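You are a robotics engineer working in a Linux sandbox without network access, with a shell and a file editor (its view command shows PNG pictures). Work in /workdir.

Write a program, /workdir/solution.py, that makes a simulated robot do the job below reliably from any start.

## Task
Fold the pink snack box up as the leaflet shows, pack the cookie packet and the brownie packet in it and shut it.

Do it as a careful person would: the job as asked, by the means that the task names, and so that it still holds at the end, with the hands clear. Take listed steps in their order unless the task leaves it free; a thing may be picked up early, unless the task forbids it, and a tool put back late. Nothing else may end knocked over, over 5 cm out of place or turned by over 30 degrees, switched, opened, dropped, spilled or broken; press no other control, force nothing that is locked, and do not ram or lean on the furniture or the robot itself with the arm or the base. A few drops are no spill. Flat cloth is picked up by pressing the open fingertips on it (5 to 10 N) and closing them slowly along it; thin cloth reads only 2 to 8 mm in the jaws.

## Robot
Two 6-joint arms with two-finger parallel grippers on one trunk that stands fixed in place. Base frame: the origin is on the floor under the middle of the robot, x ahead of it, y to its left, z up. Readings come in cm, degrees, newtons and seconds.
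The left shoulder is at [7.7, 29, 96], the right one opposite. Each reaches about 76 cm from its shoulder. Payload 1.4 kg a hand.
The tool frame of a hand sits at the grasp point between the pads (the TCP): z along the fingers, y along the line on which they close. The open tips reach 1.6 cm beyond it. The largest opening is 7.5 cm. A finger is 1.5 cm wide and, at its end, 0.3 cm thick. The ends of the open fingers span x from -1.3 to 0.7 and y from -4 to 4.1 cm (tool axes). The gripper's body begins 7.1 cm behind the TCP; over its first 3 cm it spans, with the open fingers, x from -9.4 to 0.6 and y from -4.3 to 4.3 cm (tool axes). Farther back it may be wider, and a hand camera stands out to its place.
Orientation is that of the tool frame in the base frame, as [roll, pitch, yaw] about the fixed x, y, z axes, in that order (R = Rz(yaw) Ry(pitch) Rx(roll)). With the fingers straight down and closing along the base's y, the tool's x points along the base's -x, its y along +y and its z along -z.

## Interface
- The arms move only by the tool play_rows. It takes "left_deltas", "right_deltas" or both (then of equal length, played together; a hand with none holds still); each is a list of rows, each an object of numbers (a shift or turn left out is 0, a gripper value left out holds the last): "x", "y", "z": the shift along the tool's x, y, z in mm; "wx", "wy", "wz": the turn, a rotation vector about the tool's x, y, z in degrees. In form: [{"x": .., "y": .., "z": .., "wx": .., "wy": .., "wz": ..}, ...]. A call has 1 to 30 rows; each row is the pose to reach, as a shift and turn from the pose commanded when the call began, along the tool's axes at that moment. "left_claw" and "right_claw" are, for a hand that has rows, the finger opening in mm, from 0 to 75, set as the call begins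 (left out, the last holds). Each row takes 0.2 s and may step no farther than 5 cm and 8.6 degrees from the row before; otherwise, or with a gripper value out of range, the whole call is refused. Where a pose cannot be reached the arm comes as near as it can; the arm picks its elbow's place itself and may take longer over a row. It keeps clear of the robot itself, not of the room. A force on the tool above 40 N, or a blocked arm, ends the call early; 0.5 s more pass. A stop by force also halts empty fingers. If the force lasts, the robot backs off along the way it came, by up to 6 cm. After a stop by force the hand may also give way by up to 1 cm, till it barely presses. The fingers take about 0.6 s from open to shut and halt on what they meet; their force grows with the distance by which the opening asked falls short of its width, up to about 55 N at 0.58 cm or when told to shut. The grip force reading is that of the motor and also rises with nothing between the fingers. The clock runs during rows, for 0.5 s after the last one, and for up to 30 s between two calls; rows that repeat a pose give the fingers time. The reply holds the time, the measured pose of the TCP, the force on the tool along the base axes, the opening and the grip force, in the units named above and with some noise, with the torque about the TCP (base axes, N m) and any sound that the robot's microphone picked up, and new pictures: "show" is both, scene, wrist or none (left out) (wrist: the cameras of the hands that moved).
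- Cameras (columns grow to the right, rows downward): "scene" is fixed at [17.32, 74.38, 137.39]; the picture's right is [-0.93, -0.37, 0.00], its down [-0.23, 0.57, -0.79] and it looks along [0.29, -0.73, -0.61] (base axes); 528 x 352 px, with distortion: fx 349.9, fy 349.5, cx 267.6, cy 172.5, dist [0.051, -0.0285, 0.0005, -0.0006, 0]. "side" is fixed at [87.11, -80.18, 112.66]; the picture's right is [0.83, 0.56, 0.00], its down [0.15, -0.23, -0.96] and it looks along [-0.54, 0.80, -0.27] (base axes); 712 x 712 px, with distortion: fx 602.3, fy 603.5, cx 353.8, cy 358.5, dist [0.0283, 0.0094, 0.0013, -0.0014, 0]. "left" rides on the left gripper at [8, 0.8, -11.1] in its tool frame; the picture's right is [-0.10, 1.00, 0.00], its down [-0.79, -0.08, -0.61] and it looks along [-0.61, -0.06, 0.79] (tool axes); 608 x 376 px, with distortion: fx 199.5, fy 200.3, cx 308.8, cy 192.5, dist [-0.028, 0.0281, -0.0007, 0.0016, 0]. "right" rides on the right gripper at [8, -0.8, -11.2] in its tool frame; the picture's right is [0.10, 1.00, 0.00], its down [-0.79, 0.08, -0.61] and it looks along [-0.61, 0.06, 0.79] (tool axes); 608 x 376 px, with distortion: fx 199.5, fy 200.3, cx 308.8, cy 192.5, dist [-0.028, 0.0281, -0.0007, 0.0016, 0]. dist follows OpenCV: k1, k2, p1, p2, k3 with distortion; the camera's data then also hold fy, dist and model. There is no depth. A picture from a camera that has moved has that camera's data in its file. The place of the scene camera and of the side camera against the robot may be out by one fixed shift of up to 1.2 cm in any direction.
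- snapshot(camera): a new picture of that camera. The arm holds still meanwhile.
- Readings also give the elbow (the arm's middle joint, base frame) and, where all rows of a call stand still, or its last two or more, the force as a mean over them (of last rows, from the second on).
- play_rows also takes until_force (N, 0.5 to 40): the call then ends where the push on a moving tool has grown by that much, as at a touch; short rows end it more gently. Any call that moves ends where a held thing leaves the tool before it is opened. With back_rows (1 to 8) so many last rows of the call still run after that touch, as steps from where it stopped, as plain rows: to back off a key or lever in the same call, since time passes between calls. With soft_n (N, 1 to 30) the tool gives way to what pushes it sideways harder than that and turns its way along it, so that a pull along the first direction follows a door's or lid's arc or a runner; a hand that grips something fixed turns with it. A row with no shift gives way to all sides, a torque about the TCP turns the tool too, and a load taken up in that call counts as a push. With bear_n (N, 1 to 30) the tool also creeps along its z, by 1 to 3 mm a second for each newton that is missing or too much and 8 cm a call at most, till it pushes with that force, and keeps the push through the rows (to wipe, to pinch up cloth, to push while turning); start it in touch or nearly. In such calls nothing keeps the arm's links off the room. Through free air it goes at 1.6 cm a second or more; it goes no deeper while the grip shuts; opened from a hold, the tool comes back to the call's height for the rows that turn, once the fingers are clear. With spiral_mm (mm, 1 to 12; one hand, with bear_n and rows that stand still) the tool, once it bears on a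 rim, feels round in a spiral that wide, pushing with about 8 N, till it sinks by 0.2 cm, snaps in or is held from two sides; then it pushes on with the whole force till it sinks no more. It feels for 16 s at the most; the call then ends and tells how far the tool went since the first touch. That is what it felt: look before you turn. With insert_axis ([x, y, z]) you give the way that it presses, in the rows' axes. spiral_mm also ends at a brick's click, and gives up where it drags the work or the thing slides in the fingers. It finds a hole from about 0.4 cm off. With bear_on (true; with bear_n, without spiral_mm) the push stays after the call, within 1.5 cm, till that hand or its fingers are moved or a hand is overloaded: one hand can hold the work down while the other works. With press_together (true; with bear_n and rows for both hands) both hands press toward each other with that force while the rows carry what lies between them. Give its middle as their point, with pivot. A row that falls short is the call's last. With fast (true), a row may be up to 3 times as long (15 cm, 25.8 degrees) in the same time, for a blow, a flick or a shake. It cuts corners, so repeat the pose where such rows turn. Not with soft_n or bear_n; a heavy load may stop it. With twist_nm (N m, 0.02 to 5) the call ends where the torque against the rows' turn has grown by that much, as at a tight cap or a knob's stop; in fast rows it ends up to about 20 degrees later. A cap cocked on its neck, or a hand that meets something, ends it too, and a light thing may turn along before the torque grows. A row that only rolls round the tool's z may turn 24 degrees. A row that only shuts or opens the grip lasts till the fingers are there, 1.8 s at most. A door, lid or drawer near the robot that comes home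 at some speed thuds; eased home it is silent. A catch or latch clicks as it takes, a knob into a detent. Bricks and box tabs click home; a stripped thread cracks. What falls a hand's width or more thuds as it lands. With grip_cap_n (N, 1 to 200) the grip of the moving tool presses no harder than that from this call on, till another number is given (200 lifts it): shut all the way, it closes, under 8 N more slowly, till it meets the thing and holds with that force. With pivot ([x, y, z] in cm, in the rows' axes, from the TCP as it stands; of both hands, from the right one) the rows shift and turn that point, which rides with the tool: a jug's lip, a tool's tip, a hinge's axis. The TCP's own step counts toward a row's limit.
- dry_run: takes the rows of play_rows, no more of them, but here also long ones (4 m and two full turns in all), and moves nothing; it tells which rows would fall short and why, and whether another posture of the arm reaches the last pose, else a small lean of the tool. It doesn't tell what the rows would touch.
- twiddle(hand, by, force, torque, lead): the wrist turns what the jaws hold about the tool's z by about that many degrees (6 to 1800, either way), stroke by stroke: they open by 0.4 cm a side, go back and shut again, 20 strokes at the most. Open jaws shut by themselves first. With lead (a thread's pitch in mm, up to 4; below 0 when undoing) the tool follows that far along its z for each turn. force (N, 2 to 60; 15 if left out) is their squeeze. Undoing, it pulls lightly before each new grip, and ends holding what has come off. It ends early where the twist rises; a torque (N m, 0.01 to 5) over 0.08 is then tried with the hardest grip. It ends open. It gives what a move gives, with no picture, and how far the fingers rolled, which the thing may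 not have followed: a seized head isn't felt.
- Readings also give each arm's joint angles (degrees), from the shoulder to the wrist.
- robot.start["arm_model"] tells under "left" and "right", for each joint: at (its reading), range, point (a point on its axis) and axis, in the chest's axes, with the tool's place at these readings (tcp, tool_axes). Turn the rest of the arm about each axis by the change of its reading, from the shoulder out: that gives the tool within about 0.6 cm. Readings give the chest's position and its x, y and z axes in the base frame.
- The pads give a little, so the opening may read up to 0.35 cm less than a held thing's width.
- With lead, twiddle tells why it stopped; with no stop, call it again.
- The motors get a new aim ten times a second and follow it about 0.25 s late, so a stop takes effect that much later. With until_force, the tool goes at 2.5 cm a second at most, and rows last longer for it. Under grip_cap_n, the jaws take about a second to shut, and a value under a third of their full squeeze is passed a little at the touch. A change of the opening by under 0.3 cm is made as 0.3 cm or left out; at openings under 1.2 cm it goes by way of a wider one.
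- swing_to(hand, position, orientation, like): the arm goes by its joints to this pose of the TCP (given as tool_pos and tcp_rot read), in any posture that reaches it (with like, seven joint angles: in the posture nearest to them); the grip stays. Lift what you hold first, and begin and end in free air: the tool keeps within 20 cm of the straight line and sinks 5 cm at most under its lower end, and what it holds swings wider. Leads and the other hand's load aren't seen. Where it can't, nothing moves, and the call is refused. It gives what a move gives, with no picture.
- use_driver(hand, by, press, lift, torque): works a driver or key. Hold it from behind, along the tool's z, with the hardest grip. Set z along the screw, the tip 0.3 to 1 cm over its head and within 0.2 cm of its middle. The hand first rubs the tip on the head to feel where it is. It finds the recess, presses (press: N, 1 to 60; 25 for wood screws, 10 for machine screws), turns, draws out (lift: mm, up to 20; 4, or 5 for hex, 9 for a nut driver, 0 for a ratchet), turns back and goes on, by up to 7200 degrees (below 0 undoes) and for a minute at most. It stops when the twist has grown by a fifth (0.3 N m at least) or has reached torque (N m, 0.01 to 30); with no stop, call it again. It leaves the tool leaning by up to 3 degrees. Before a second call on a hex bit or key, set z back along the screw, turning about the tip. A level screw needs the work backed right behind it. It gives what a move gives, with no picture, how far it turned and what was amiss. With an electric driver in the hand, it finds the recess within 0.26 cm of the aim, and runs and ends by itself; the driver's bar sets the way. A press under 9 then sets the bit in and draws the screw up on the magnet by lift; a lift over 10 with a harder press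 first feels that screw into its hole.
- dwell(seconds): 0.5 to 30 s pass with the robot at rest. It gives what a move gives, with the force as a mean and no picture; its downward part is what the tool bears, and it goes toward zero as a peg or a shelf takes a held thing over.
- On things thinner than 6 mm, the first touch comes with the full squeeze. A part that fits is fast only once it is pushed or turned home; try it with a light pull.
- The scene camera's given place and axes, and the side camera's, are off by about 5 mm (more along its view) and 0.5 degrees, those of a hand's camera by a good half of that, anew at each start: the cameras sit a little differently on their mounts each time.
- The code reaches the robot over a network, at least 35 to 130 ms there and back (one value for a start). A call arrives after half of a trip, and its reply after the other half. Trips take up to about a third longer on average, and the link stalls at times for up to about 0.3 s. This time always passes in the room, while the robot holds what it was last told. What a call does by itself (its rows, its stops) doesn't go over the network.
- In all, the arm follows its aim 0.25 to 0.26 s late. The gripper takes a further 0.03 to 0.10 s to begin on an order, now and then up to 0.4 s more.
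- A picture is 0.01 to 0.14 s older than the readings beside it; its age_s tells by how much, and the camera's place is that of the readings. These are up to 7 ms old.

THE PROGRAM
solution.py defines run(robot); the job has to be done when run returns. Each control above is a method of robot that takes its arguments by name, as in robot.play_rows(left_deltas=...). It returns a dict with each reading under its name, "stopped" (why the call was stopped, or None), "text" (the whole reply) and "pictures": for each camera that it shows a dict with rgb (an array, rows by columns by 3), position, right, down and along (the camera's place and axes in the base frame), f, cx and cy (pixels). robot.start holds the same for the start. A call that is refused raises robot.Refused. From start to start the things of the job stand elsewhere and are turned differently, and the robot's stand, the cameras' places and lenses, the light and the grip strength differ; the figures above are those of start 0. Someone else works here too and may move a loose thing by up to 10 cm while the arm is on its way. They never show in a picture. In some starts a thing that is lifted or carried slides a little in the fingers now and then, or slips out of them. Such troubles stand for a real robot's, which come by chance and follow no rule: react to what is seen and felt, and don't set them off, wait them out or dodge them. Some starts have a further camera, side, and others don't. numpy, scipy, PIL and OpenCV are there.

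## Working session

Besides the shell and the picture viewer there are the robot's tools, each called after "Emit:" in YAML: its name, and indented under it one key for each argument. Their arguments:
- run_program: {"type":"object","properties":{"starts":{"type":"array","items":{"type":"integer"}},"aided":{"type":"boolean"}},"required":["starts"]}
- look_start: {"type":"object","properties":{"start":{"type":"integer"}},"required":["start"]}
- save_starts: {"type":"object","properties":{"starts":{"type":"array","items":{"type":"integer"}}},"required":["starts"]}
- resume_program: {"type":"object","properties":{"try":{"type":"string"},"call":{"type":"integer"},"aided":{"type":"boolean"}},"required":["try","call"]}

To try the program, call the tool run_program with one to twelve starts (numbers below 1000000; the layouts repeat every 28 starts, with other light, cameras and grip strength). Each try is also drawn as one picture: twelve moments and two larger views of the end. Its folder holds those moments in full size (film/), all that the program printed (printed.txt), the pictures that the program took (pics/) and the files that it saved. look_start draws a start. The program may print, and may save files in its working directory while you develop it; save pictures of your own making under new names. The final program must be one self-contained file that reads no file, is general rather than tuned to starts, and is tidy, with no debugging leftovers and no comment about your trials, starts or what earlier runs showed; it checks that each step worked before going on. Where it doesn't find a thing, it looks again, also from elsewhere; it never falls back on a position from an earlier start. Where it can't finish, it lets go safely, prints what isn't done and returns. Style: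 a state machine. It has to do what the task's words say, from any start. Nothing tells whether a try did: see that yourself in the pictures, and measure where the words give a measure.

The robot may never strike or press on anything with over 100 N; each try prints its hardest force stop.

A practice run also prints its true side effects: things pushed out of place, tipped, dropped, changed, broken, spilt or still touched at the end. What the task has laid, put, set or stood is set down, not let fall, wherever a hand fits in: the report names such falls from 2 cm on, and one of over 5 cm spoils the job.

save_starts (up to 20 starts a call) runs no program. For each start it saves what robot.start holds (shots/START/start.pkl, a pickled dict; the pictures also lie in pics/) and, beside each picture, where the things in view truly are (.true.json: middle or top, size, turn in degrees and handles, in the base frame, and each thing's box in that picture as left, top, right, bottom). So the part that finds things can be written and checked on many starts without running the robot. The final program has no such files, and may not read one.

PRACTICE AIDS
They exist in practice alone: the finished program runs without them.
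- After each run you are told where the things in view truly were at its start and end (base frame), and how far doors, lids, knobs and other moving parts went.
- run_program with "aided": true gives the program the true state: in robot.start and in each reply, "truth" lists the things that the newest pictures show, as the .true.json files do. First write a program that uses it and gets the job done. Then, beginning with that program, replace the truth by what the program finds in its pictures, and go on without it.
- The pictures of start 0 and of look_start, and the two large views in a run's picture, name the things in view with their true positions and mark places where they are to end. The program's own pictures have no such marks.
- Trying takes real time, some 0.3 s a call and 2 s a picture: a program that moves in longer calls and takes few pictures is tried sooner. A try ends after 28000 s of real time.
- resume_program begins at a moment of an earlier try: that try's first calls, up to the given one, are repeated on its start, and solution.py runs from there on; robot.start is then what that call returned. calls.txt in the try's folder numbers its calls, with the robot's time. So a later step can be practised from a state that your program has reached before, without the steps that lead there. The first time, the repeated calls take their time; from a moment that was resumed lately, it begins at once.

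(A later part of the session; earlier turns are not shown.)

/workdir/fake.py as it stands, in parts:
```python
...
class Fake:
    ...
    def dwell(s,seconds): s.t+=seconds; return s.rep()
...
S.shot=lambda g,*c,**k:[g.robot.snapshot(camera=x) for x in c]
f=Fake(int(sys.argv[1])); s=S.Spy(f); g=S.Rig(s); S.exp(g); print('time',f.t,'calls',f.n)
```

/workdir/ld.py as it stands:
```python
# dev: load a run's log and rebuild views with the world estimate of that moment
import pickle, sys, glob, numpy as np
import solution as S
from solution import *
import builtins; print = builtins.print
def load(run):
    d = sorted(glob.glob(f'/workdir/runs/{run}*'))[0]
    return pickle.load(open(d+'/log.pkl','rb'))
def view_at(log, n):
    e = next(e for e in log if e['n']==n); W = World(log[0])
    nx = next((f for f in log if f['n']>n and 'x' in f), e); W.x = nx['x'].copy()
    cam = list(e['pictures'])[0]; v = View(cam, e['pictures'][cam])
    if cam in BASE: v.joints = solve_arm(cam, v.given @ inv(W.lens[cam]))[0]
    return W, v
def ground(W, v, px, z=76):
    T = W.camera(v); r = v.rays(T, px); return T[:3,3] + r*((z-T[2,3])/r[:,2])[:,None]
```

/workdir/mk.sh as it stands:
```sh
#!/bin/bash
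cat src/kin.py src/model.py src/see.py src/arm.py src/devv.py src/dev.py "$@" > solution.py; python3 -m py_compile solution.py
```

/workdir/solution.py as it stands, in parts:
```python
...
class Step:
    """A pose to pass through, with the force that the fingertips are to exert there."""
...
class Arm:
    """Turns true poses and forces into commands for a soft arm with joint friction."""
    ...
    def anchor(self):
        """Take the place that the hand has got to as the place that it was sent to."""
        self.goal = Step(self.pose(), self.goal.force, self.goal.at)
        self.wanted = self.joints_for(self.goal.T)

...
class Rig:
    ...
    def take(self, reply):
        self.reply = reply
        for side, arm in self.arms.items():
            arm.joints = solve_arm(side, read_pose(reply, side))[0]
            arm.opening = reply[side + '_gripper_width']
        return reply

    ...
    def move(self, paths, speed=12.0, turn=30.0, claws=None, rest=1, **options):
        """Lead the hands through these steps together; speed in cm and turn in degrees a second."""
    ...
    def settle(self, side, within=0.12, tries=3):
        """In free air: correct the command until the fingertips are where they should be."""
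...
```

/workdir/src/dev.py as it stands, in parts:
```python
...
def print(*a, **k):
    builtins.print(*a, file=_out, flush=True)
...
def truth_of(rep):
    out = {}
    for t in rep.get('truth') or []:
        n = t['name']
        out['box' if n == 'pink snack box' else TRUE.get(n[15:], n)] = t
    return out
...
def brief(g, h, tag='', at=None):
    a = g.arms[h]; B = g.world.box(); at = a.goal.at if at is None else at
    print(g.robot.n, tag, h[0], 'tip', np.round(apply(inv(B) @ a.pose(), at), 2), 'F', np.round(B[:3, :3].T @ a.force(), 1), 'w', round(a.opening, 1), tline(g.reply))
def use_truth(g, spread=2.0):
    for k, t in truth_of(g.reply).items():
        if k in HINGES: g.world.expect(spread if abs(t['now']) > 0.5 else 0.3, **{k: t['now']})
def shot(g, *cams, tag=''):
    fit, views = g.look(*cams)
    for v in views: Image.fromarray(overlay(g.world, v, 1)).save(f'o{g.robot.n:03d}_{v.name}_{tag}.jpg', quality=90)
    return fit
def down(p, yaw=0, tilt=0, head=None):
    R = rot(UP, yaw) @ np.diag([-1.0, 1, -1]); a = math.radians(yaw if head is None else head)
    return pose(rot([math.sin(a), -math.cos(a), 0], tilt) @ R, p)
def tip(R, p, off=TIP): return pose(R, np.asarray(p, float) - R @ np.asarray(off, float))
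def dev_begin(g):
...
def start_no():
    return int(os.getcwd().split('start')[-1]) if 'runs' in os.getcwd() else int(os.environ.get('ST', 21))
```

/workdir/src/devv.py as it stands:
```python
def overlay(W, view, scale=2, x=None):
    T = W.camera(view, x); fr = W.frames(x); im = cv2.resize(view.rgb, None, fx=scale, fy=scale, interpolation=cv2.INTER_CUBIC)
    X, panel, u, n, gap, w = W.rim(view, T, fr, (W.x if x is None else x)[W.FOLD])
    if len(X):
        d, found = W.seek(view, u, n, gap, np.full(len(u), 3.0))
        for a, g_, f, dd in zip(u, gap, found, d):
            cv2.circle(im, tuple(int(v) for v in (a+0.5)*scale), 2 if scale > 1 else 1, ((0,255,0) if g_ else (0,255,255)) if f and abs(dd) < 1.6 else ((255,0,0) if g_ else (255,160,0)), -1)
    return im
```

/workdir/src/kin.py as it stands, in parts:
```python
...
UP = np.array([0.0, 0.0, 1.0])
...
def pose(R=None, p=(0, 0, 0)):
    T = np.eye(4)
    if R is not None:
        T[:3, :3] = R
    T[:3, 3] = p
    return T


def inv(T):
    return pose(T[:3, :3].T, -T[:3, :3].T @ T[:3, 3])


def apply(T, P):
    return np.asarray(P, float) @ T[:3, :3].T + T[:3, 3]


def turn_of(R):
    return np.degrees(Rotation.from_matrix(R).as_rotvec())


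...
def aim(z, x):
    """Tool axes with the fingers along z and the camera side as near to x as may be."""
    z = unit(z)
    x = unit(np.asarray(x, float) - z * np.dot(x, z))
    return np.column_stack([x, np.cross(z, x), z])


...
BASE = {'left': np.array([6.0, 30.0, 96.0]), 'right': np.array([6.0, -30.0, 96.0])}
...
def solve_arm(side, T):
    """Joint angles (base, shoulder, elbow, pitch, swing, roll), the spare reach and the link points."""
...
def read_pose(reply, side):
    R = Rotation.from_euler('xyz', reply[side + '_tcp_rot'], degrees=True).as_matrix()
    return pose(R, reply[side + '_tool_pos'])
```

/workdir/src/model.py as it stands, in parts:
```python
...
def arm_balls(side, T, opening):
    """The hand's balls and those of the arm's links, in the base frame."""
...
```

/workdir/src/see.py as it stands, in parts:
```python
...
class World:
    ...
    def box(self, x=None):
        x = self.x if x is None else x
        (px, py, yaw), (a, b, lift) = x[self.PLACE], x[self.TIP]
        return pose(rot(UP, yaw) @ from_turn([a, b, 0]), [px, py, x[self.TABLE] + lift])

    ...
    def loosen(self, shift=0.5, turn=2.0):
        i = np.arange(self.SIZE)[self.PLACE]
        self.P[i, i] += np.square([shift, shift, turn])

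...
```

```bash
cd /workdir && for d in $(ls -d runs/* | tail -3); do echo $d; cat $d/out.txt; done
```

```text
runs/009_start21
cal [-1.71 -0.87  0.71 -2.15  2.78 -1.07  0.21  0.34 -0.2   0.38 -2.3   1.33] [ 76.11  37.81   7.77 -97.19]
21  r tip [ 4.57 -0.01  1.49] F [-0.2  0.1 -0.2] w 0.0 [37.5,7.9 -97] 
22 touch r tip [4.49 0.02 0.14] F [-0.4  0.3 -0.8] w 0.0 [37.5,7.9 -97] 
23 press r tip [ 5.13 -0.44 -0.5 ] F [  0.6  -0.5 -20.4] w 0.0 [37.5,7.9 -97] 
30 hover l tip [-6.26 -6.29  3.78] F [ -1.7  -2.1 -17.9] w 7.5 [37.5,7.9 -97] 
31 touch l tip [-5.91 -5.52  3.41] F [ -1.8  -1.5 -22.3] w 7.5 [37.5,7.9 -97] 
32   >> left hand out of reach, approached as far as the arm can: row 11 (row 11: the arm would meet the other arm; short by 0.6 cm and 2.0 degrees)
32 push 2 l tip [-6.14 -5.8   4.36] F [-1.9 -3.8 -0.5] w 7.5 [37.5,7.9 -97] 
33   >> left hand out of reach, approached as far as the arm can: row 2 (row 2: the arm would meet the other arm; short by 1.0 cm and 2.0 degrees)
33 push 8 l tip [-6.25 -5.54  4.49] F [-1.9  1.8  0.3] w 7.5 [37.5,7.9 -97] 
34 lift 3 l tip [-6.36 -5.66  4.59] F [-1.9  1.4  2. ] w 7.5 [37.5,7.9 -97] 
35 lift 6 l tip [-6.56 -5.88  4.74] F [-1.6  1.7  3. ] w 7.5 [37.5,7.9 -97] 
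36 lift 9 l tip [-6.53 -5.82  5.04] F [-1.5  1.5  3.4] w 7.5 [37.5,7.9 -97] 
38 STOP stopped in row 2 (left hand): the arm was blocked (forearm on the other arm); the commanded pose is now the measured one
40   >> left hand out of reach, approached as far as the arm can: row 1 (row 1: the arm would meet the other arm; short by 3.0 cm and 6.0 degrees)
43 hover l tip [-4.97 -5.33  4.09] F [ -3.3  -2.2 -18.3] w 7.5 [37.5,7.9 -97] 
44   >> left hand out of reach, approached as far as the arm can: row 1 (row 1: the arm would meet the other arm; short by 0.7 cm and 1.0 degrees)
44 touch l tip [-4.99 -5.3   4.09] F [ -2.6   0.2 -27.7] w 7.5 [37.5,7.9 -97] 
45 push 2 l tip [-5.68 -4.22  8.95] F [ -2.3   1.7 -26.6] w 7.5 [37.5,7.9 -97] 
46   >> left hand out of reach, approached as far as the arm can: row 1 (row 1: the arm would meet the other arm; short by 1.0 cm and 2.0 degrees)
46 push 11 l tip [-5.66 -3.92  9.12] F [ -3.4  10.3 -24.6] w 7.5 [37.5,7.9 -97] 
47 lift 3 l tip [-5.77 -3.36 10.54] F [ -2.8  12.  -29.8] w 7.5 [37.5,7.9 -97] 
48 lift 6 l tip [-5.72 -2.95 10.89] F [ -2.9  11.7 -28.7] w 7.5 [37.5,7.9 -97] 
49 lift 9 l tip [-5.74 -2.92 11.2 ] F [ -3.   11.7 -28.5] w 7.5 [37.5,7.9 -97] 
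runs/009_start49
cal [-1.58 -0.93  1.04 -2.6   2.49 -1.03  0.28  0.1  -0.15  0.86 -2.31  0.87] [ 76.09  37.75   7.72 -97.17]
20  r tip [-3.03  0.09  1.52] F [ 0. -0.  0.] w 0.0 [37.5,7.9 -97] 
21 touch r tip [-2.72 -0.12  0.3 ] F [-1.1  0.5 -1.9] w 0.0 [37.5,7.9 -97] 
22 STOP stopped in row 9 (right hand): the arm was blocked (hand on something outside); the commanded pose is now the measured one
22 press r tip [-3.28 -0.22  0.6 ] F [-0.9  0.8 -4. ] w 0.0 [37.5,7.9 -97] 
29 hover l tip [-20.31  -0.03   0.6 ] F [0.4 0.2 1. ] w 7.5 [37.5,7.9 -97] 
30 touch l tip [-20.32  -0.12   0.11] F [ 0.1  0.1 -1.8] w 7.5 [37.5,7.9 -97] 
31 push 2 l tip [-20.09  -0.14   0.12] F [ 2.3  0.1 -1. ] w 7.5 [37.5,7.9 -97] 
32 push 3 l tip [-20.03  -0.15   0.12] F [ 3.2  0.1 -0. ] w 7.5 [37.5,7.9 -97] 
33 lift 3 l tip [-19.64  -0.06   0.71] F [ 2.7  0.2 -0.2] w 7.5 [37.5,7.9 -97] outerL=2 topL=1
34 lift 6 l tip [-19.56  -0.02   1.33] F [ 2.6  0.2 -0.2] w 7.5 [37.5,7.8 -97] outerL=4 topL=2 innerL=2
35 lift 9 l tip [-19.46  -0.01   1.91] F [ 2.7  0.2 -0.3] w 7.5 [37.5,7.8 -97] outerL=6 topL=4 innerL=3
36 lift 12 l tip [-19.35   0.01   2.48] F [ 2.7  0.1 -0.3] w 7.5 [37.5,7.8 -97] outerL=7 topL=5 innerL=4
37 lift 16 l tip [-19.11   0.03   3.17] F [ 2.7  0.  -0.2] w 7.5 [37.5,7.8 -97] outerL=10 topL=7 innerL=6
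38 lift 20 l tip [-18.88   0.01   3.86] F [ 2.8  0.  -0.1] w 7.5 [37.5,7.8 -97] outerL=12 topL=8 innerL=7
39 lift 25 l tip [-17.07   0.07   4.74] F [ 0.2 -0.  -0.7] w 7.5 [37.5,7.8 -97] 
46 hover l tip [-20.2   -0.07   0.69] F [-0.   0.1  0.5] w 7.5 [37.5,7.8 -97] 
47 touch l tip [-20.19  -0.03   0.12] F [-0.1  0.1 -2.1] w 7.5 [37.5,7.8 -97] 
48 push 2 l tip [-19.75   0.     0.16] F [ 1.8  0.1 -1.4] w 7.5 [37.5,7.8 -97] 
49 push 5 l tip [-19.39  -0.02   0.17] F [ 4.2  0.1 -0.7] w 7.5 [37.5,7.7 -97] 
50 lift 3 l tip [-19.25  -0.1    0.59] F [4.  0.1 0.4] w 7.5 [37.5,7.5 -97] outerL=2
51 lift 6 l tip [-19.07  -0.11   1.07] F [3.8 0.1 1. ] w 7.5 [37.5,7.4 -97] outerL=3 topL=2 innerL=1
52 lift 9 l tip [-18.94  -0.15   1.62] F [3.8 0.1 1.1] w 7.5 [37.5,7.3 -97] outerL=5 topL=3 innerL=2
53 lift 12 l tip [-18.83  -0.14   2.17] F [3.8 0.1 0.9] w 7.5 [37.5,7.3 -97] outerL=6 topL=4 innerL=4
54 lift 16 l tip [-18.63  -0.13   2.9 ] F [3.8 0.1 0.7] w 7.5 [37.5,7.3 -97] outerL=8 topL=6 innerL=6
55 lift 20 l tip [-18.4   -0.16   3.59] F [3.7 0.2 0.5] w 7.5 [37.5,7.3 -97] outerL=10 topL=8 innerL=8
56 lift 25 l tip [-18.04  -0.16   4.4 ] F [3.7 0.2 0.5] w 7.5 [37.5,7.3 -97] outerL=13 topL=10 innerL=9
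57 lift 30 l tip [-16.25  -0.27   4.97] F [1.1 0.1 1.6] w 7.5 [37.5,7.3 -97] 
runs/009_start77
cal [-1.98 -0.76  0.89 -2.54  2.64 -1.42  0.11  2.44 -1.17 -1.33 -1.07  1.16] [ 75.99  37.64   7.53 -97.18]
20  r tip [4.47 0.06 1.57] F [ 0.  -0.  -0.1] w 0.0 [37.5,7.9 -97] 
21 touch r tip [ 4.45 -0.1   0.25] F [-0.4  0.4 -1.4] w 0.0 [37.5,7.9 -97] 
22 press r tip [ 5.51 -1.15 -1.04] F [  0.6  -0.6 -18.9] w 0.0 [37.5,7.9 -97] 
29 hover l tip [-14.52  -8.3    0.84] F [-0.1 -0.2 -0.2] w 7.5 [37.5,7.9 -97] 
30 touch l tip [-14.54  -8.54   0.03] F [-0.1  0.  -2.2] w 7.5 [37.5,7.9 -97] 
31 push 2 l tip [-14.05  -8.49   0.05] F [ 1.9  0.1 -1.3] w 7.5 [37.5,7.9 -97] 
32 push 3 l tip [-14.01  -8.5    0.06] F [ 2.8  0.1 -0.4] w 7.5 [37.5,7.9 -97] 
33 lift 3 l tip [-14.03  -8.48   0.2 ] F [2.9 0.2 0.9] w 7.5 [37.5,7.9 -97] ear_fL=1
34 lift 6 l tip [-14.02  -8.48   0.6 ] F [2.8 0.1 0.5] w 7.5 [37.5,7.9 -97] ear_fL=6
35 lift 9 l tip [-13.99  -8.49   0.9 ] F [2.9 0.1 0.5] w 7.5 [37.5,7.9 -97] ear_fL=8
36 lift 12 l tip [-13.95  -8.52   1.16] F [2.9 0.1 0.8] w 7.5 [37.5,7.9 -97] ear_fL=11
37 lift 16 l tip [-13.84  -8.48   1.54] F [2.9 0.1 0.5] w 7.5 [37.5,7.9 -97] ear_fL=15
38 lift 20 l tip [-13.77  -8.49   1.87] F [3.  0.2 0.5] w 7.5 [37.5,7.9 -97] ear_fL=18
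39 lift 25 l tip [-13.58  -8.48   2.35] F [3.  0.2 0.1] w 7.5 [37.5,7.9 -97] ear_fL=23
40 lift 30 l tip [-13.39  -8.49   2.79] F [ 2.9  0.1 -0. ] w 7.5 [37.5,7.9 -97] ear_fL=28
41 lift 36 l tip [-13.07  -8.45   3.32] F [ 2.9  0.1 -0.6] w 7.5 [37.5,7.9 -97] ear_fL=34
42 lift 45 l tip [-12.43  -8.5    4.1 ] F [ 2.6  0.1 -1.8] w 7.5 [37.5,7.9 -97] ear_fL=45
44 let go l tip [-14.51  -8.41   3.98] F [ 0.  -0.   0.2] w 7.5 [37.5,7.9 -97] ear_fL=19
45 dwell l tip [-14.52  -8.43   3.98] F [ 0.  -0.   0.3] w 7.5 [37.5,7.9 -97] ear_fL=19
46 down l tip [-15.29  -8.49   0.27] F [ 0.1 -0.   0.6] w 7.5 [37.5,7.9 -97] ear_fL=19
47 60 l tip [-11.65  -8.13   4.03] F [ 0.3 -0.3 -0.6] w 7.5 [37.5,7.9 -97] ear_fL=58
48 back l tip [-13.94  -8.56   0.97] F [0.2 0.  0.1] w 7.5 [37.5,7.9 -97] ear_fL=27
49 dwell l tip [-13.95  -8.57   0.94] F [0.2 0.1 0.3] w 7.5 [37.5,7.9 -97] ear_fL=27
50 90 l tip [-8.88 -8.5   4.86] F [ 0.6 -0.1 -1. ] w 7.5 [37.5,7.9 -97] ear_fL=87
51 back l tip [-13.89  -8.47   0.97] F [ 0.1  0.  -0.1] w 7.5 [37.5,7.9 -97] ear_fL=44
52 dwell l tip [-13.9   -8.48   0.93] F [0.1 0.1 0.2] w 7.5 [37.5,7.9 -97] ear_fL=44
53 110 l tip [-8.6  -8.58  5.38] F [ 2.1 -0.4 -6.3] w 7.4 [37.5,7.9 -97] ear_fL=90
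54 back l tip [-13.98  -8.55   0.99] F [ 0.2 -0.1  0.1] w 7.5 [37.5,7.9 -97] ear_fL=48
55 dwell l tip [-14.03  -8.63   0.84] F [0.3 0.1 1.3] w 7.5 [37.5,7.9 -97] ear_fL=48
56   >> left hand out of reach, approached as far as the arm can: row 12 (row 12: the arm would meet the other arm; short by 0.8 cm and 0.0 degrees)
56 130 l tip [-8.64 -8.54  5.4 ] F [  3.   -0.7 -11. ] w 7.4 [37.5,7.9 -97] ear_fL=90
57 back l tip [-15.16  -8.46   1.64] F [ 0.9 -0.2 -4.3] w 7.5 [37.5,7.9 -97] ear_fL=49
58 dwell l tip [-15.2   -8.44   1.6 ] F [ 0.9 -0.1 -4. ] w 7.5 [37.5,7.9 -97] ear_fL=49
61 dwell l tip [-15.06  -8.63   1.52] F [ 0.9  0.  -2.8] w 7.5 [37.5,7.9 -97] ear_fL=49
```

```bash
cd /workdir && ls runs/009_start21/film | head -20; python3 - <<'EOF'
from ld import *
log=load('009_start21')
for n in (29,30,31,38):
    e=next(e for e in log if e['n']==n)
    for h in BASE:
        q,_,L=solve_arm(h,read_pose(e,h)); print(n,h,q.round(),L.round(1).tolist(), e[h+'_tool_pos'], e[h+'_contact_force'])
    a,b=(arm_balls(h,read_pose(e,h),e[h+'_gripper_width']) for h in BASE)
    G=(np.linalg.norm(a[:,None,:3]-b[None,:,:3],axis=-1)-a[:,3:]-b[:,3]); i,j=np.unravel_index(G.argmin(),G.shape); print(G.min(),i,j)
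log=load('009_start49')
e=log[22]; print(e['text'][:300]); print(np.round(inv(read_pose(e,'right'))@log[21]['cmd']['right'],2))
for r,n in (('009_start21',23),('009_start77',22),('009_start49',22)):
    e=load(r)[n]; D=inv(read_pose(e,'right'))@e['cmd']['right']; print(D[:3,3],turn_of(D[:3,:3]), solve_arm('right',e['cmd']['right'])[0]-solve_arm('right',read_pose(e,'right'))[0], e['right_contact_force'])
EOF
```

```text
00_0s.png
01_9s.png
02_23s.png
03_31s.png
04_38s.png
05_46s.png
06_57s.png
07_62s.png
08_69s.png
09_74s.png
10_85s.png
11_85s.png
29 left [-33.  16. 126.  25.  90.  58.] [[7.7, 28.9, 96.0], [13.8, 24.9, 121.3], [30.4, 14.1, 105.6], [31.7, 13.2, 98.4]] [35.06, 15.61, 81.71] [-3.0, 15.0, 16.5]
29 right [ 46.  36. 109.   5. 102. -33.] [[7.4, -28.6, 96.0], [18.2, -17.3, 117.3], [31.3, -3.8, 100.5], [33.8, -1.2, 94.0]] [36.41, 3.14, 77.57] [1.2, -3.1, 30.4]
-0.6575037305063502 61 63
30 left [-33.  16. 126.  25.  90.  58.] [[7.7, 28.9, 96.0], [13.9, 24.9, 121.3], [30.3, 14.0, 105.6], [31.7, 13.1, 98.4]] [35.05, 15.6, 81.69] [-3.4, 15.1, 17.3]
30 right [ 46.  36. 109.   5. 102. -33.] [[7.4, -28.6, 96.0], [18.2, -17.3, 117.3], [31.3, -3.8, 100.5], [33.8, -1.2, 94.0]] [36.41, 3.14, 77.57] [2.9, -4.3, 31.4]
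-0.6781575160862441 61 63
31 left [-33.  17. 126.  22.  91.  58.] [[7.7, 28.9, 96.0], [14.1, 24.7, 121.3], [30.3, 14.0, 105.2], [31.9, 13.0, 98.0]] [35.72, 15.2, 81.37] [-6.3, 18.7, 23.1]
31 right [ 46.  36. 109.   5. 102. -30.] [[7.4, -28.6, 96.0], [18.3, -17.4, 117.3], [31.4, -3.9, 100.5], [34.0, -1.4, 94.0]] [36.42, 3.11, 77.58] [3.5, -4.6, 27.8]
-1.1998440098351995 61 63
38 left [-33.  16. 126.  21.  87.  57.] [[7.7, 28.9, 96.0], [13.6, 25.0, 121.4], [30.3, 14.2, 105.8], [32.1, 13.0, 98.8]] [35.85, 14.06, 81.99] [-1.3, 1.5, 4.0]
38 right [ 46.  36. 109.   6. 103. -36.] [[7.4, -28.6, 96.0], [18.2, -17.5, 117.4], [31.4, -3.8, 100.9], [34.0, -1.2, 94.4]] [36.79, 3.43, 78.09] [-1.4, -1.8, 4.8]
-0.8351326672814356 47 60
time: 43.1
left_tool_pos: [33.25, 28.17, 90.3]
left_tcp_rot: [-177.7, -2.9, -179.1]
left_contact_force: [-0.3, 0.1, 0.1]
left_wrist_torque: [0.01, 0.01, -0.01]
left_gripper_width: 7.49
left_grip_force: 0.1
left_joint angles: [1.9, 14.8, 0.0, 106.2, 61.8, 87.5, 2.8]
left_elbow: [14.71, 29.7, 121.49]

[[ 1.   -0.02  0.04  1.24]
 [ 0.02  1.    0.01  0.2 ]
 [-0.04 -0.    1.    1.25]
 [ 0.    0.    0.    1.  ]]
[10.09  7.17  1.27] [-12.05  17.82   5.31] [ 0.04  7.06  4.32 10.44 -0.86  1.58] [1.8, 0.0, 23.0]
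[8.43 6.2  1.46] [-11.26  15.41   2.94] [ 0.31  6.2   3.39  9.67 -0.25  0.34] [0.3, 0.1, 18.0]
[11.2   6.83  1.43] [-12.48  18.89   3.73] [-0.23  6.4   4.75 11.77  0.62  0.13] [0.0, -1.8, 4.9]
```

View /workdir/runs/009_start21/film.png

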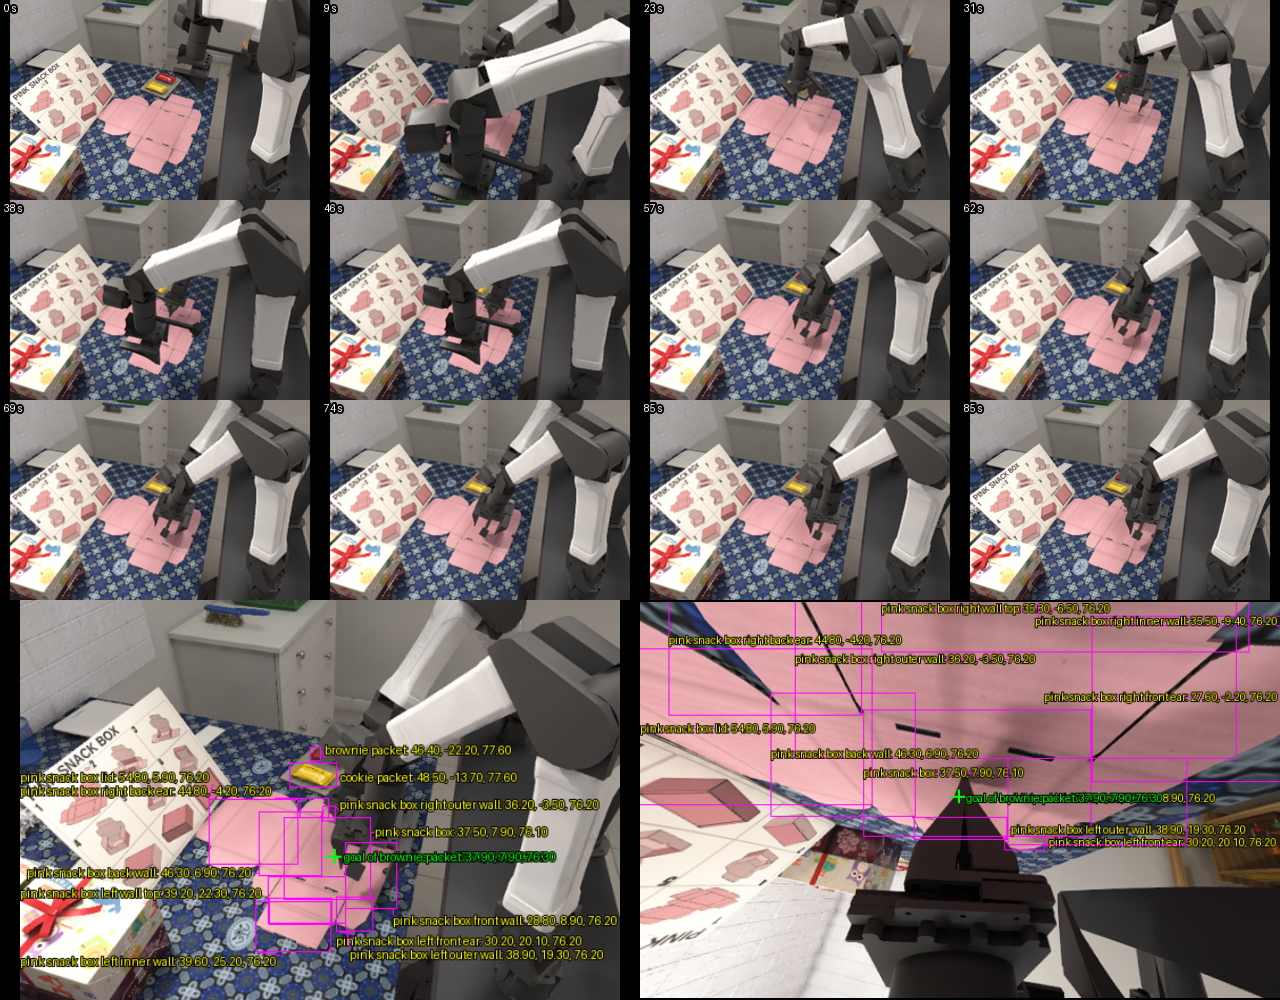

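```bash
cd /workdir
python3 - <<'EOF'
s=open('fake.py').read()
s=s.replace("f=Fake(int(sys.argv[1]))","S.Arm.strain=lambda *a:0\nS.Arm.lag=lambda *a:np.zeros(6)\nf=Fake(int(sys.argv[1]))")
open('fake.py','w').write(s)
EOF
cat > e7.py <<'EOF'
def exp(g):
    dev_begin(g); Wd = g.world; var = start_no()//28
    W = lambda *p: apply(Wd.box(), p)
    D = lambda *v: Wd.box()[:3,:3] @ np.array(v, float)
    ang = lambda n: truth_of(g.reply).get(n, {'now': -99})['now'] if not os.environ.get('ST') else 45
    def touch(h, R, p, o, f):
        g.move({h: Step(tip(R, p-(0,0,0.25), o), at=o)}, speed=2, rest=2); brief(g,h,'touch')
        g.arms[h].anchor(); p = apply(g.arms[h].pose(), o)
        if f: g.move({h: Step(tip(R, p, o), (0,0,-f), o)}, speed=2); brief(g,h,'press')
        return p
    g.move({'left': down((34,28,90))}, speed=20)
    Rr = aim(D(-0.3,0.2,-0.93), D(0.3,-1,0)); o=(0.3,0,1.6)
    hp = (7,3)
    g.move({'right': Step(tip(Rr, W(*hp,1.5), o), at=o)}, claws={'right':0}, speed=20); g.settle('right'); brief(g,'right')
    p = touch('right', Rr, W(*hp,0.26), o, 15)
    Wd.loosen(0.2,0.5)
    wd=7.5; lean = math.radians(5)
    name, C, n, L, forces = (('front', np.array([-7.3,-6.15,0]), np.array([0,1.,0]), 5.33, (7,9)),
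                     ('ear_fL', np.array([-8.5,-8.4,0]), np.array([1.,0,0]), 5.7, (3,5)))[var]
    Rl = aim(D(*(n*math.sin(lean)-UP*math.cos(lean))), D(*np.cross(UP,n)) if var == 0 else D(0,-1,0))
    sgn = 1 if Rl[2,1] < 0 else -1
    off = (0, sgn*wd/2, 1.6)
    S = lambda y,z,fy=0,fz=0: Step(tip(Rl, W(*(C+n*y+UP*z)), off), D(*(n*fy+UP*fz)), off)
    cs = lambda a: math.cos(math.radians(a)); sn = lambda a: math.sin(math.radians(a))
    g.move({'left': S(-L-0.4,5)}, claws={'left':wd}, speed=15)
    for f in forces:
        g.move({'left': S(-L-0.4,2)}, speed=6); shot(g,'left')
        g.move({'left': S(-L-0.35,0.8)}, speed=3); g.settle('left'); brief(g,'left','hover')
        q = apply(inv(Wd.box()), touch('left', Rl, W(*(C-n*(L+0.35))), off, 0)); z0 = q[2]
        g.move({'left': S(-L,z0,2,-1)}, speed=2, rest=2); brief(g,'left',f'push 2')
        g.move({'left': S(-L,z0,f,0)}, speed=2, rest=2); brief(g,'left',f'push {f}')
        for a in (6,12,20,30,45):
            ft = min(3.4, a/3.8) * (1 if var == 0 else 0.27)
            g.move({'left': S(-L*cs(a), z0+L*sn(a), f*cs(a)+ft*sn(a), -f*sn(a)+ft*cs(a))}, speed=1.5); brief(g,'left',f'lift {a}')
            if a >= 9 and ang(name) < 1.5: break
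        if ang(name) > 8: break
        g.move({'left': S(-L-0.4,3)}, speed=6); Wd.loosen(0.3,1)
    else: return
    use_truth(g); shot(g,'left')
    a = ang(name)
    g.move({'left': [S(-L*cs(a), L*sn(a)), S(-L*cs(a)-2, L*sn(a))]}, speed=3); brief(g,'left','let go')
    if ang(name) < 7: return
    off = (0, 0, 1.6)
    g.move({'left': S(-L-1.5, L*sn(a)+3)}, claws={'left':0}, speed=5); g.move({'left': S(-L-1.5, 0.3)}, speed=5); brief(g,'left','down')
    def arc(a):
        global_lean = math.radians(np.interp(a, (20, 60, 90), (30, 25, 15)))
        R = aim(D(*(n*math.sin(global_lean)-UP*math.cos(global_lean))), Rl[:,0]); r = L-1
        return Step(tip(R, W(*(C+n*(-r*cs(a)-0.3*sn(a))+UP*max(0.3, r*sn(a)-0.3*cs(a)))), off))
    lo = 15
    for top in (90,110,130,150,170):
        g.move({'left': [arc(a) for a in range(lo,top+1,5)]}, speed=5, rest=2); brief(g,'left',top)
        lo = 40
        g.move({'left': [arc(a) for a in range(top,lo-1,-5)]}, speed=5); brief(g,'left','back')
    use_truth(g); shot(g,'left','scene')
    g.take(g.robot.dwell(seconds=30)); brief(g,'left','dwell')
    g.move({'left': [arc(a) for a in range(lo,171,5)]}, speed=5, rest=2); g.take(g.robot.dwell(seconds=15)); brief(g,'left','held')
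    g.move({'left': [arc(a) for a in range(170,lo-1,-5)]}, speed=5); brief(g,'left','back')
EOF
./mk.sh e7.py; for s in 21 49; do ST=$s python3 fake.py 21 | tail -8; done
```

```text
cal [0. 0. 0. 0. 0. 0. 0. 0. 0. 0. 0. 0.] [ 76.   37.5   7.9 -97. ]
time 148.60000000000002 calls 52
cal [0. 0. 0. 0. 0. 0. 0. 0. 0. 0. 0. 0.] [ 76.   37.5   7.9 -97. ]
time 147.6 calls 52
```

Emit:
run_program:
  starts: [21,49]
  aided: true

```text
start 21: the program ran to its end; ended at 75 s after 45 calls; force stops 0; side effects: snack box is still touched; picture: runs/010_start21/film.png
truly, at the start (base frame, cm): pink snack box middle [37.5, 7.9, 76.1], turned -97.0 degrees; cookie packet middle [48.5, -13.7, 77.6], turned -103.0 degrees; pink snack box inside top [37.9, 7.9, 76.3], turned -97.0 degrees; brownie packet middle [46.4, -22.2, 77.6], turned -103.0 degrees; pink snack box front wall middle [28.8, 9.0, 76.1], turned to 0.0 degrees (shut 90.0, open 0.0); pink snack box right front ear middle [27.6, -2.2, 76.1], turned to -0.0 degrees (shut 90.0, open 0.0); pink snack box left front ear middle [30.2, 20.1, 76.1], turned to -0.0 degrees (shut 90.0, open 0.0); pink snack box right outer wall middle [36.1, -3.5, 76.1], turned to 0.0 degrees (shut 90.0, open 0.0); pink snack box right wall top middle [35.8, -6.4, 76.1], turned to 0.0 degrees (shut 90.0, open 0.0); pink snack box left outer wall middle [38.8, 19.4, 76.1], turned to 0.0 degrees (shut 90.0, open 0.0); pink snack box right inner wall middle [35.4, -9.4, 76.1], turned to 0.0 degrees (shut 90.0, open 0.0); pink snack box back wall middle [46.2, 6.9, 76.1], turned to -0.0 degrees (shut 90.0, open 0.0); pink snack box left wall top middle [39.2, 22.3, 76.1], turned to 0.0 degrees (shut 90.0,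 open 0.0); pink snack box right back ear middle [44.8, -4.2, 76.1], turned to 0.0 degrees (shut 90.0, open 0.0); pink snack box left inner wall middle [39.5, 25.2, 76.1], turned to 0.0 degrees (shut 90.0, open 0.0); pink snack box left back ear middle [47.4, 18.0, 76.1], turned to 0.0 degrees (shut 90.0, open 0.0)
truly, at the end (base frame, cm): pink snack box middle [39.4, 8.2, 76.1], turned -108.0 degrees; cookie packet middle [48.5, -13.7, 77.6], turned -103.0 degrees; pink snack box inside top [39.8, 8.1, 76.3], turned -108.0 degrees; brownie packet middle [46.4, -22.2, 77.6], turned -103.0 degrees; pink snack box right outer wall middle [35.9, -2.8, 76.2], turned to 0.5 degrees (shut 90.0, open 0.0); pink snack box right back ear middle [44.3, -5.1, 76.2], turned to 0.5 degrees (shut 90.0, open 0.0); pink snack box left front ear middle [34.5, 21.5, 76.2], turned to -0.0 degrees (shut 90.0, open 0.0); pink snack box right wall top middle [35.0, -5.6, 76.2], turned to -0.0 degrees (shut 90.0, open 0.0); pink snack box front wall middle [31.0, 10.8, 76.2], turned to 0.2 degrees (shut 90.0, open 0.0); pink snack box back wall middle [47.8, 5.5, 76.2], turned to 0.1 degrees (shut 90.0, open 0.0); pink snack box right inner wall middle [34.1, -8.4, 76.2], turned to -0.0 degrees (shut 90.0, open 0.0); pink snack box left outer wall middle [42.9, 19.1, 76.2], turned to 0.0 degrees (shut 90.0, open 0.0); pink snack box right front ear middle [27.7, 0.1, 76.2], turned to 0.0 degrees (shut 90.0, open 0.0); pink snack box left wall top middle [43.8, 22.0, 76.2], turned to -0.0 degrees (shut 90.0, open 0.0); pink snack box right lid wing middle [53.3, -6.4, 76.2], turned to 0.5 degrees (shut 90.0, open 0.0); pink snack box left inner wall middle [44.7, 24.8, 76.2], turned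 to -0.0 degrees (shut 90.0, open 0.0)
truly, parts that move: pink snack box front wall turns from 90 (shut) to 0 (open) degrees: 0 at the start, 0 to 5 on the way, 0.2 at the end; pink snack box right front ear turns from 90 (shut) to 0 (open) degrees: -0 at the start, -0 to -0 on the way, 0 at the end; pink snack box left front ear turns from 90 (shut) to 0 (open) degrees: -0 at the start, -0 to -0 on the way, -0 at the end; pink snack box right outer wall turns from 90 (shut) to 0 (open) degrees: 0 at the start, 0 to 0.5 on the way, 0.5 at the end; pink snack box right wall top turns from 90 (shut) to 0 (open) degrees: 0 at the start, 0 to 0 on the way, -0 at the end; pink snack box left outer wall turns from 90 (shut) to 0 (open) degrees: 0 at the start, 0 to 0 on the way, 0 at the end; pink snack box right inner wall turns from 90 (shut) to 0 (open) degrees: 0 at the start, 0 to 0 on the way, -0 at the end; pink snack box back wall turns from 90 (shut) to 0 (open) degrees: -0 at the start, -0 to 0.1 on the way, 0.1 at the end

start 49: the program ran to its end; ended at 143 s after 55 calls; force stops 0; side effects: snack box is still touched; picture: runs/010_start49/film.png
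truly, at the start (base frame, cm): pink snack box middle [37.5, 7.9, 76.1], turned -97.0 degrees; cookie packet middle [48.5, -13.7, 77.6], turned -103.0 degrees; pink snack box inside top [37.9, 7.9, 76.3], turned -97.0 degrees; brownie packet middle [46.4, -22.2, 77.6], turned -103.0 degrees; pink snack box front wall middle [28.8, 9.0, 76.1], turned to 0.0 degrees (shut 90.0, open 0.0); pink snack box left front ear middle [30.2, 20.1, 76.1], turned to -0.0 degrees (shut 90.0, open 0.0); pink snack box left outer wall middle [38.8, 19.4, 76.1], turned to 0.0 degrees (shut 90.0, open 0.0); pink snack box right front ear middle [27.6, -2.2, 76.1], turned to -0.0 degrees (shut 90.0, open 0.0); pink snack box right outer wall middle [36.1, -3.5, 76.1], turned to 0.0 degrees (shut 90.0, open 0.0); pink snack box left wall top middle [39.2, 22.3, 76.1], turned to 0.0 degrees (shut 90.0, open 0.0); pink snack box back wall middle [46.2, 6.9, 76.1], turned to -0.0 degrees (shut 90.0, open 0.0); pink snack box right wall top middle [35.8, -6.4, 76.1], turned to 0.0 degrees (shut 90.0, open 0.0); pink snack box left inner wall middle [39.5, 25.2, 76.1], turned to 0.0 degrees (shut 90.0, open 0.0); pink snack box left back ear middle [47.4, 18.0, 76.1], turned to 0.0 degrees (shut 90.0, open 0.0); pink snack box right back ear middle [44.8, -4.2, 76.1], turned to 0.0 degrees (shut 90.0, open 0.0); pink snack box right inner wall middle [35.4, -9.4, 76.1], turned to 0.0 degrees (shut 90.0, open 0.0)
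truly, at the end (base frame, cm): pink snack box middle [37.4, 7.9, 76.1], turned -96.0 degrees; cookie packet middle [48.5, -13.7, 77.6], turned -103.0 degrees; pink snack box inside top [37.8, 7.9, 76.3], turned -96.0 degrees; brownie packet middle [46.4, -22.2, 77.6], turned -103.0 degrees; pink snack box right outer wall middle [36.2, -3.5, 76.2], turned to 0.0 degrees (shut 90.0, open 0.0); pink snack box left front ear middle [29.7, 16.7, 78.8], turned to 102.7 degrees (shut 90.0, open 0.0); pink snack box right back ear middle [44.8, -4.2, 76.2], turned to 0.0 degrees (shut 90.0, open 0.0); pink snack box right wall top middle [35.8, -6.5, 76.2], turned to -0.0 degrees (shut 90.0, open 0.0); pink snack box left wall top middle [39.0, 22.3, 76.2], turned to -0.0 degrees (shut 90.0, open 0.0); pink snack box left outer wall middle [38.7, 19.3, 76.2], turned to -0.0 degrees (shut 90.0, open 0.0); pink snack box back wall middle [46.2, 6.9, 76.1], turned to 0.0 degrees (shut 90.0, open 0.0); pink snack box left inner wall middle [39.4, 25.2, 76.2], turned to -0.0 degrees (shut 90.0, open 0.0); pink snack box right inner wall middle [35.5, -9.4, 76.2], turned to -0.0 degrees (shut 90.0, open 0.0); pink snack box right front ear middle [27.6, -2.3, 76.1], turned to 0.0 degrees (shut 90.0, open 0.0); pink snack box front wall middle [28.7, 8.9, 76.2], turned to 0.0 degrees (shut 90.0, open 0.0); pink snack box right lid wing middle [53.9, -3.6, 76.1], turned to 0.0 degrees (shut 90.0, open 0.0)
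truly, parts that move: pink snack box front wall turns from 90 (shut) to 0 (open) degrees: 0 at the start, 0 to 0 on the way, 0 at the end; pink snack box left front ear turns from 90 (shut) to 0 (open) degrees: -0 at the start, -0 to 170.5 on the way, 102.7 at the end; pink snack box left outer wall turns from 90 (shut) to 0 (open) degrees: 0 at the start, 0 to 0 on the way, -0 at the end; pink snack box right front ear turns from 90 (shut) to 0 (open) degrees: -0 at the start, -0 to -0 on the way, 0 at the end; pink snack box right outer wall turns from 90 (shut) to 0 (open) degrees: 0 at the start, 0 to 0 on the way, 0 at the end; pink snack box left wall top turns from 90 (shut) to 0 (open) degrees: 0 at the start, 0 to 0 on the way, -0 at the end; pink snack box back wall turns from 90 (shut) to 0 (open) degrees: -0 at the start, -0 to -0 on the way, 0 at the end; pink snack box right wall top turns from 90 (shut) to 0 (open) degrees: 0 at the start, 0 to 0 on the way, -0 at the end
```

```bash
cd /workdir && for d in $(ls -d runs/* | tail -2); do echo $d; cat $d/out.txt; done
```

```text
runs/010_start21
cal [-1.6  -0.77  0.61 -2.14  2.75 -1.09 -0.07  0.2  -0.21  0.48 -1.9   0.36] [ 76.09  37.86   7.78 -97.06]
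21  r tip [6.86 3.24 1.73] F [-0.3  0.1 -0.8] w 0.0 [37.5,7.9 -97] 
22 touch r tip [7.04 2.94 0.3 ] F [-0.9  0.4 -1.6] w 0.0 [37.5,7.9 -97] 
23 press r tip [7.26 2.91 0.07] F [  0.1  -0.3 -14.2] w 0.0 [37.5,7.9 -97] 
29 hover l tip [ -7.27 -11.75   0.77] F [-0.1 -0.   0.2] w 7.5 [37.5,7.9 -97] 
30 touch l tip [ -7.35 -11.94   0.09] F [-0.3  0.1 -3.1] w 7.5 [37.5,7.9 -97] 
31 push 2 l tip [ -7.3  -11.43   0.1 ] F [-0.1  2.  -1. ] w 7.5 [37.5,7.9 -97] 
32 push 7 l tip [ -7.55 -10.89   0.13] F [0.7 6.1 0.5] w 7.5 [37.7,8.0 -98] 
33 lift 6 l tip [ -7.84 -10.46   0.56] F [1.6 5.5 3. ] w 7.5 [38.0,8.1 -99] front=4
34 lift 12 l tip [-5.4  -5.57  2.64] F [-0.9  1.8 -2.9] w 7.5 [38.1,8.1 -100] 
39 hover l tip [ -7.33 -11.85   0.79] F [-0.1  0.1 -0. ] w 7.5 [38.1,8.1 -100] 
40 touch l tip [ -7.37 -11.9   -0.  ] F [-0.2  0.1 -2.1] w 7.5 [38.1,8.1 -100] 
41 push 2 l tip [ -7.32 -11.38  -0.  ] F [ 0.   2.  -1.1] w 7.5 [38.1,8.1 -100] 
42 push 9 l tip [-8.29 -9.77  0.15] F [2.8 6.4 1.5] w 7.5 [38.9,8.2 -105] front=1
43 lift 6 l tip [-8.54 -9.19  0.65] F [3.7 5.5 3.6] w 7.5 [39.3,8.2 -107] front=5
44 lift 12 l tip [-6.04 -3.21  3.35] F [ 0.4  1.1 -3.1] w 7.5 [39.4,8.2 -108] 
runs/010_start49
cal [-1.56 -0.96  1.07 -2.62  2.5  -1.02  0.31  0.1  -0.12  0.89 -2.36  0.95] [ 76.08  37.77   7.74 -97.19]
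20  r tip [7.   3.   1.57] F [-0.1  0.  -0.3] w 0.0 [37.5,7.9 -97] 
21 touch r tip [7.1  2.86 0.28] F [-0.8  0.3 -1.6] w 0.0 [37.5,7.9 -97] 
22 press r tip [7.33 2.8  0.04] F [  0.3  -0.4 -14.1] w 0.0 [37.5,7.9 -97] 
27 hover l tip [-14.52  -8.38   0.73] F [-0.  -0.1  0.3] w 7.5 [37.5,7.9 -97] 
28 touch l tip [-14.56  -8.36   0.1 ] F [-0.2 -0.1 -2.9] w 7.5 [37.5,7.9 -97] 
29 push 2 l tip [-14.27  -8.41   0.11] F [ 2.1 -0.  -1. ] w 7.5 [37.5,7.9 -97] 
30 push 3 l tip [-14.25  -8.41   0.11] F [ 3.1 -0.  -0.1] w 7.5 [37.5,7.9 -97] 
31 lift 6 l tip [-13.91  -8.48   0.78] F [ 2.7  0.2 -1. ] w 7.5 [37.5,7.9 -97] ear_fL=6
32 lift 12 l tip [-13.79  -8.51   1.36] F [ 2.7  0.2 -0.8] w 7.5 [37.5,7.9 -97] ear_fL=12
33 lift 20 l tip [-13.63  -8.54   1.98] F [2.8 0.3 0. ] w 7.5 [37.4,7.9 -96] ear_fL=19
34 lift 30 l tip [-13.24  -8.53   2.87] F [ 2.7  0.3 -0.4] w 7.5 [37.4,7.9 -96] ear_fL=29
35 lift 45 l tip [-12.38  -8.53   4.06] F [ 2.5  0.4 -1.3] w 7.5 [37.4,7.9 -96] ear_fL=43
37 let go l tip [-14.63  -8.41   3.88] F [ 0.1 -0.1  0.5] w 7.5 [37.4,7.9 -96] ear_fL=18
39 down l tip [-15.75  -8.5    0.26] F [-0.1 -0.   0.5] w 0.0 [37.4,7.9 -96] ear_fL=18
40 90 l tip [-8.98 -8.35  4.81] F [ 0.8  0.  -1.3] w 0.0 [37.4,7.9 -96] ear_fL=88
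41 back l tip [-12.48  -8.37   2.7 ] F [0.5 0.1 0.1] w 0.0 [37.4,7.9 -96] ear_fL=45
42 110 l tip [-7.36 -8.41  4.49] F [ 0.2 -0.1 -0.1] w 0.0 [37.4,7.9 -96] ear_fL=108
43 back l tip [-12.43  -8.38   2.72] F [ 0.3 -0.   0.2] w 0.0 [37.4,7.9 -96] ear_fL=54
44 130 l tip [-5.81 -8.42  3.86] F [ 0.4 -0.  -0.6] w 0.0 [37.4,7.9 -96] ear_fL=129
45 back l tip [-12.4   -8.64   2.59] F [-0.3  0.2  1.3] w 0.0 [37.4,7.9 -96] ear_fL=66
46 150 l tip [-4.73 -8.53  2.55] F [ 0.2 -0.   0.3] w 0.0 [37.4,7.9 -96] ear_fL=150
47 back l tip [-12.37  -8.39   2.75] F [ 0.2 -0.2  0.5] w 0.0 [37.4,7.9 -96] ear_fL=77
48 170 l tip [-4.01 -8.47  1.14] F [ 0.1  0.1 -0.4] w 0.0 [37.4,7.9 -96] ear_fL=170
49 back l tip [-12.4   -8.51   2.67] F [0.  0.  0.7] w 0.0 [37.4,7.9 -96] ear_fL=89
52 dwell l tip [-12.25  -8.45   2.66] F [-0.5  0.2  1.4] w 0.0 [37.4,7.9 -96] ear_fL=88
54 held l tip [-3.91 -8.58  1.03] F [-0.4  0.   1.1] w 0.0 [37.4,7.9 -96] ear_fL=170
55 back l tip [-12.41  -8.41   2.72] F [ 0.2 -0.1  0.6] w 0.0 [37.4,7.9 -96] ear_fL=103
```

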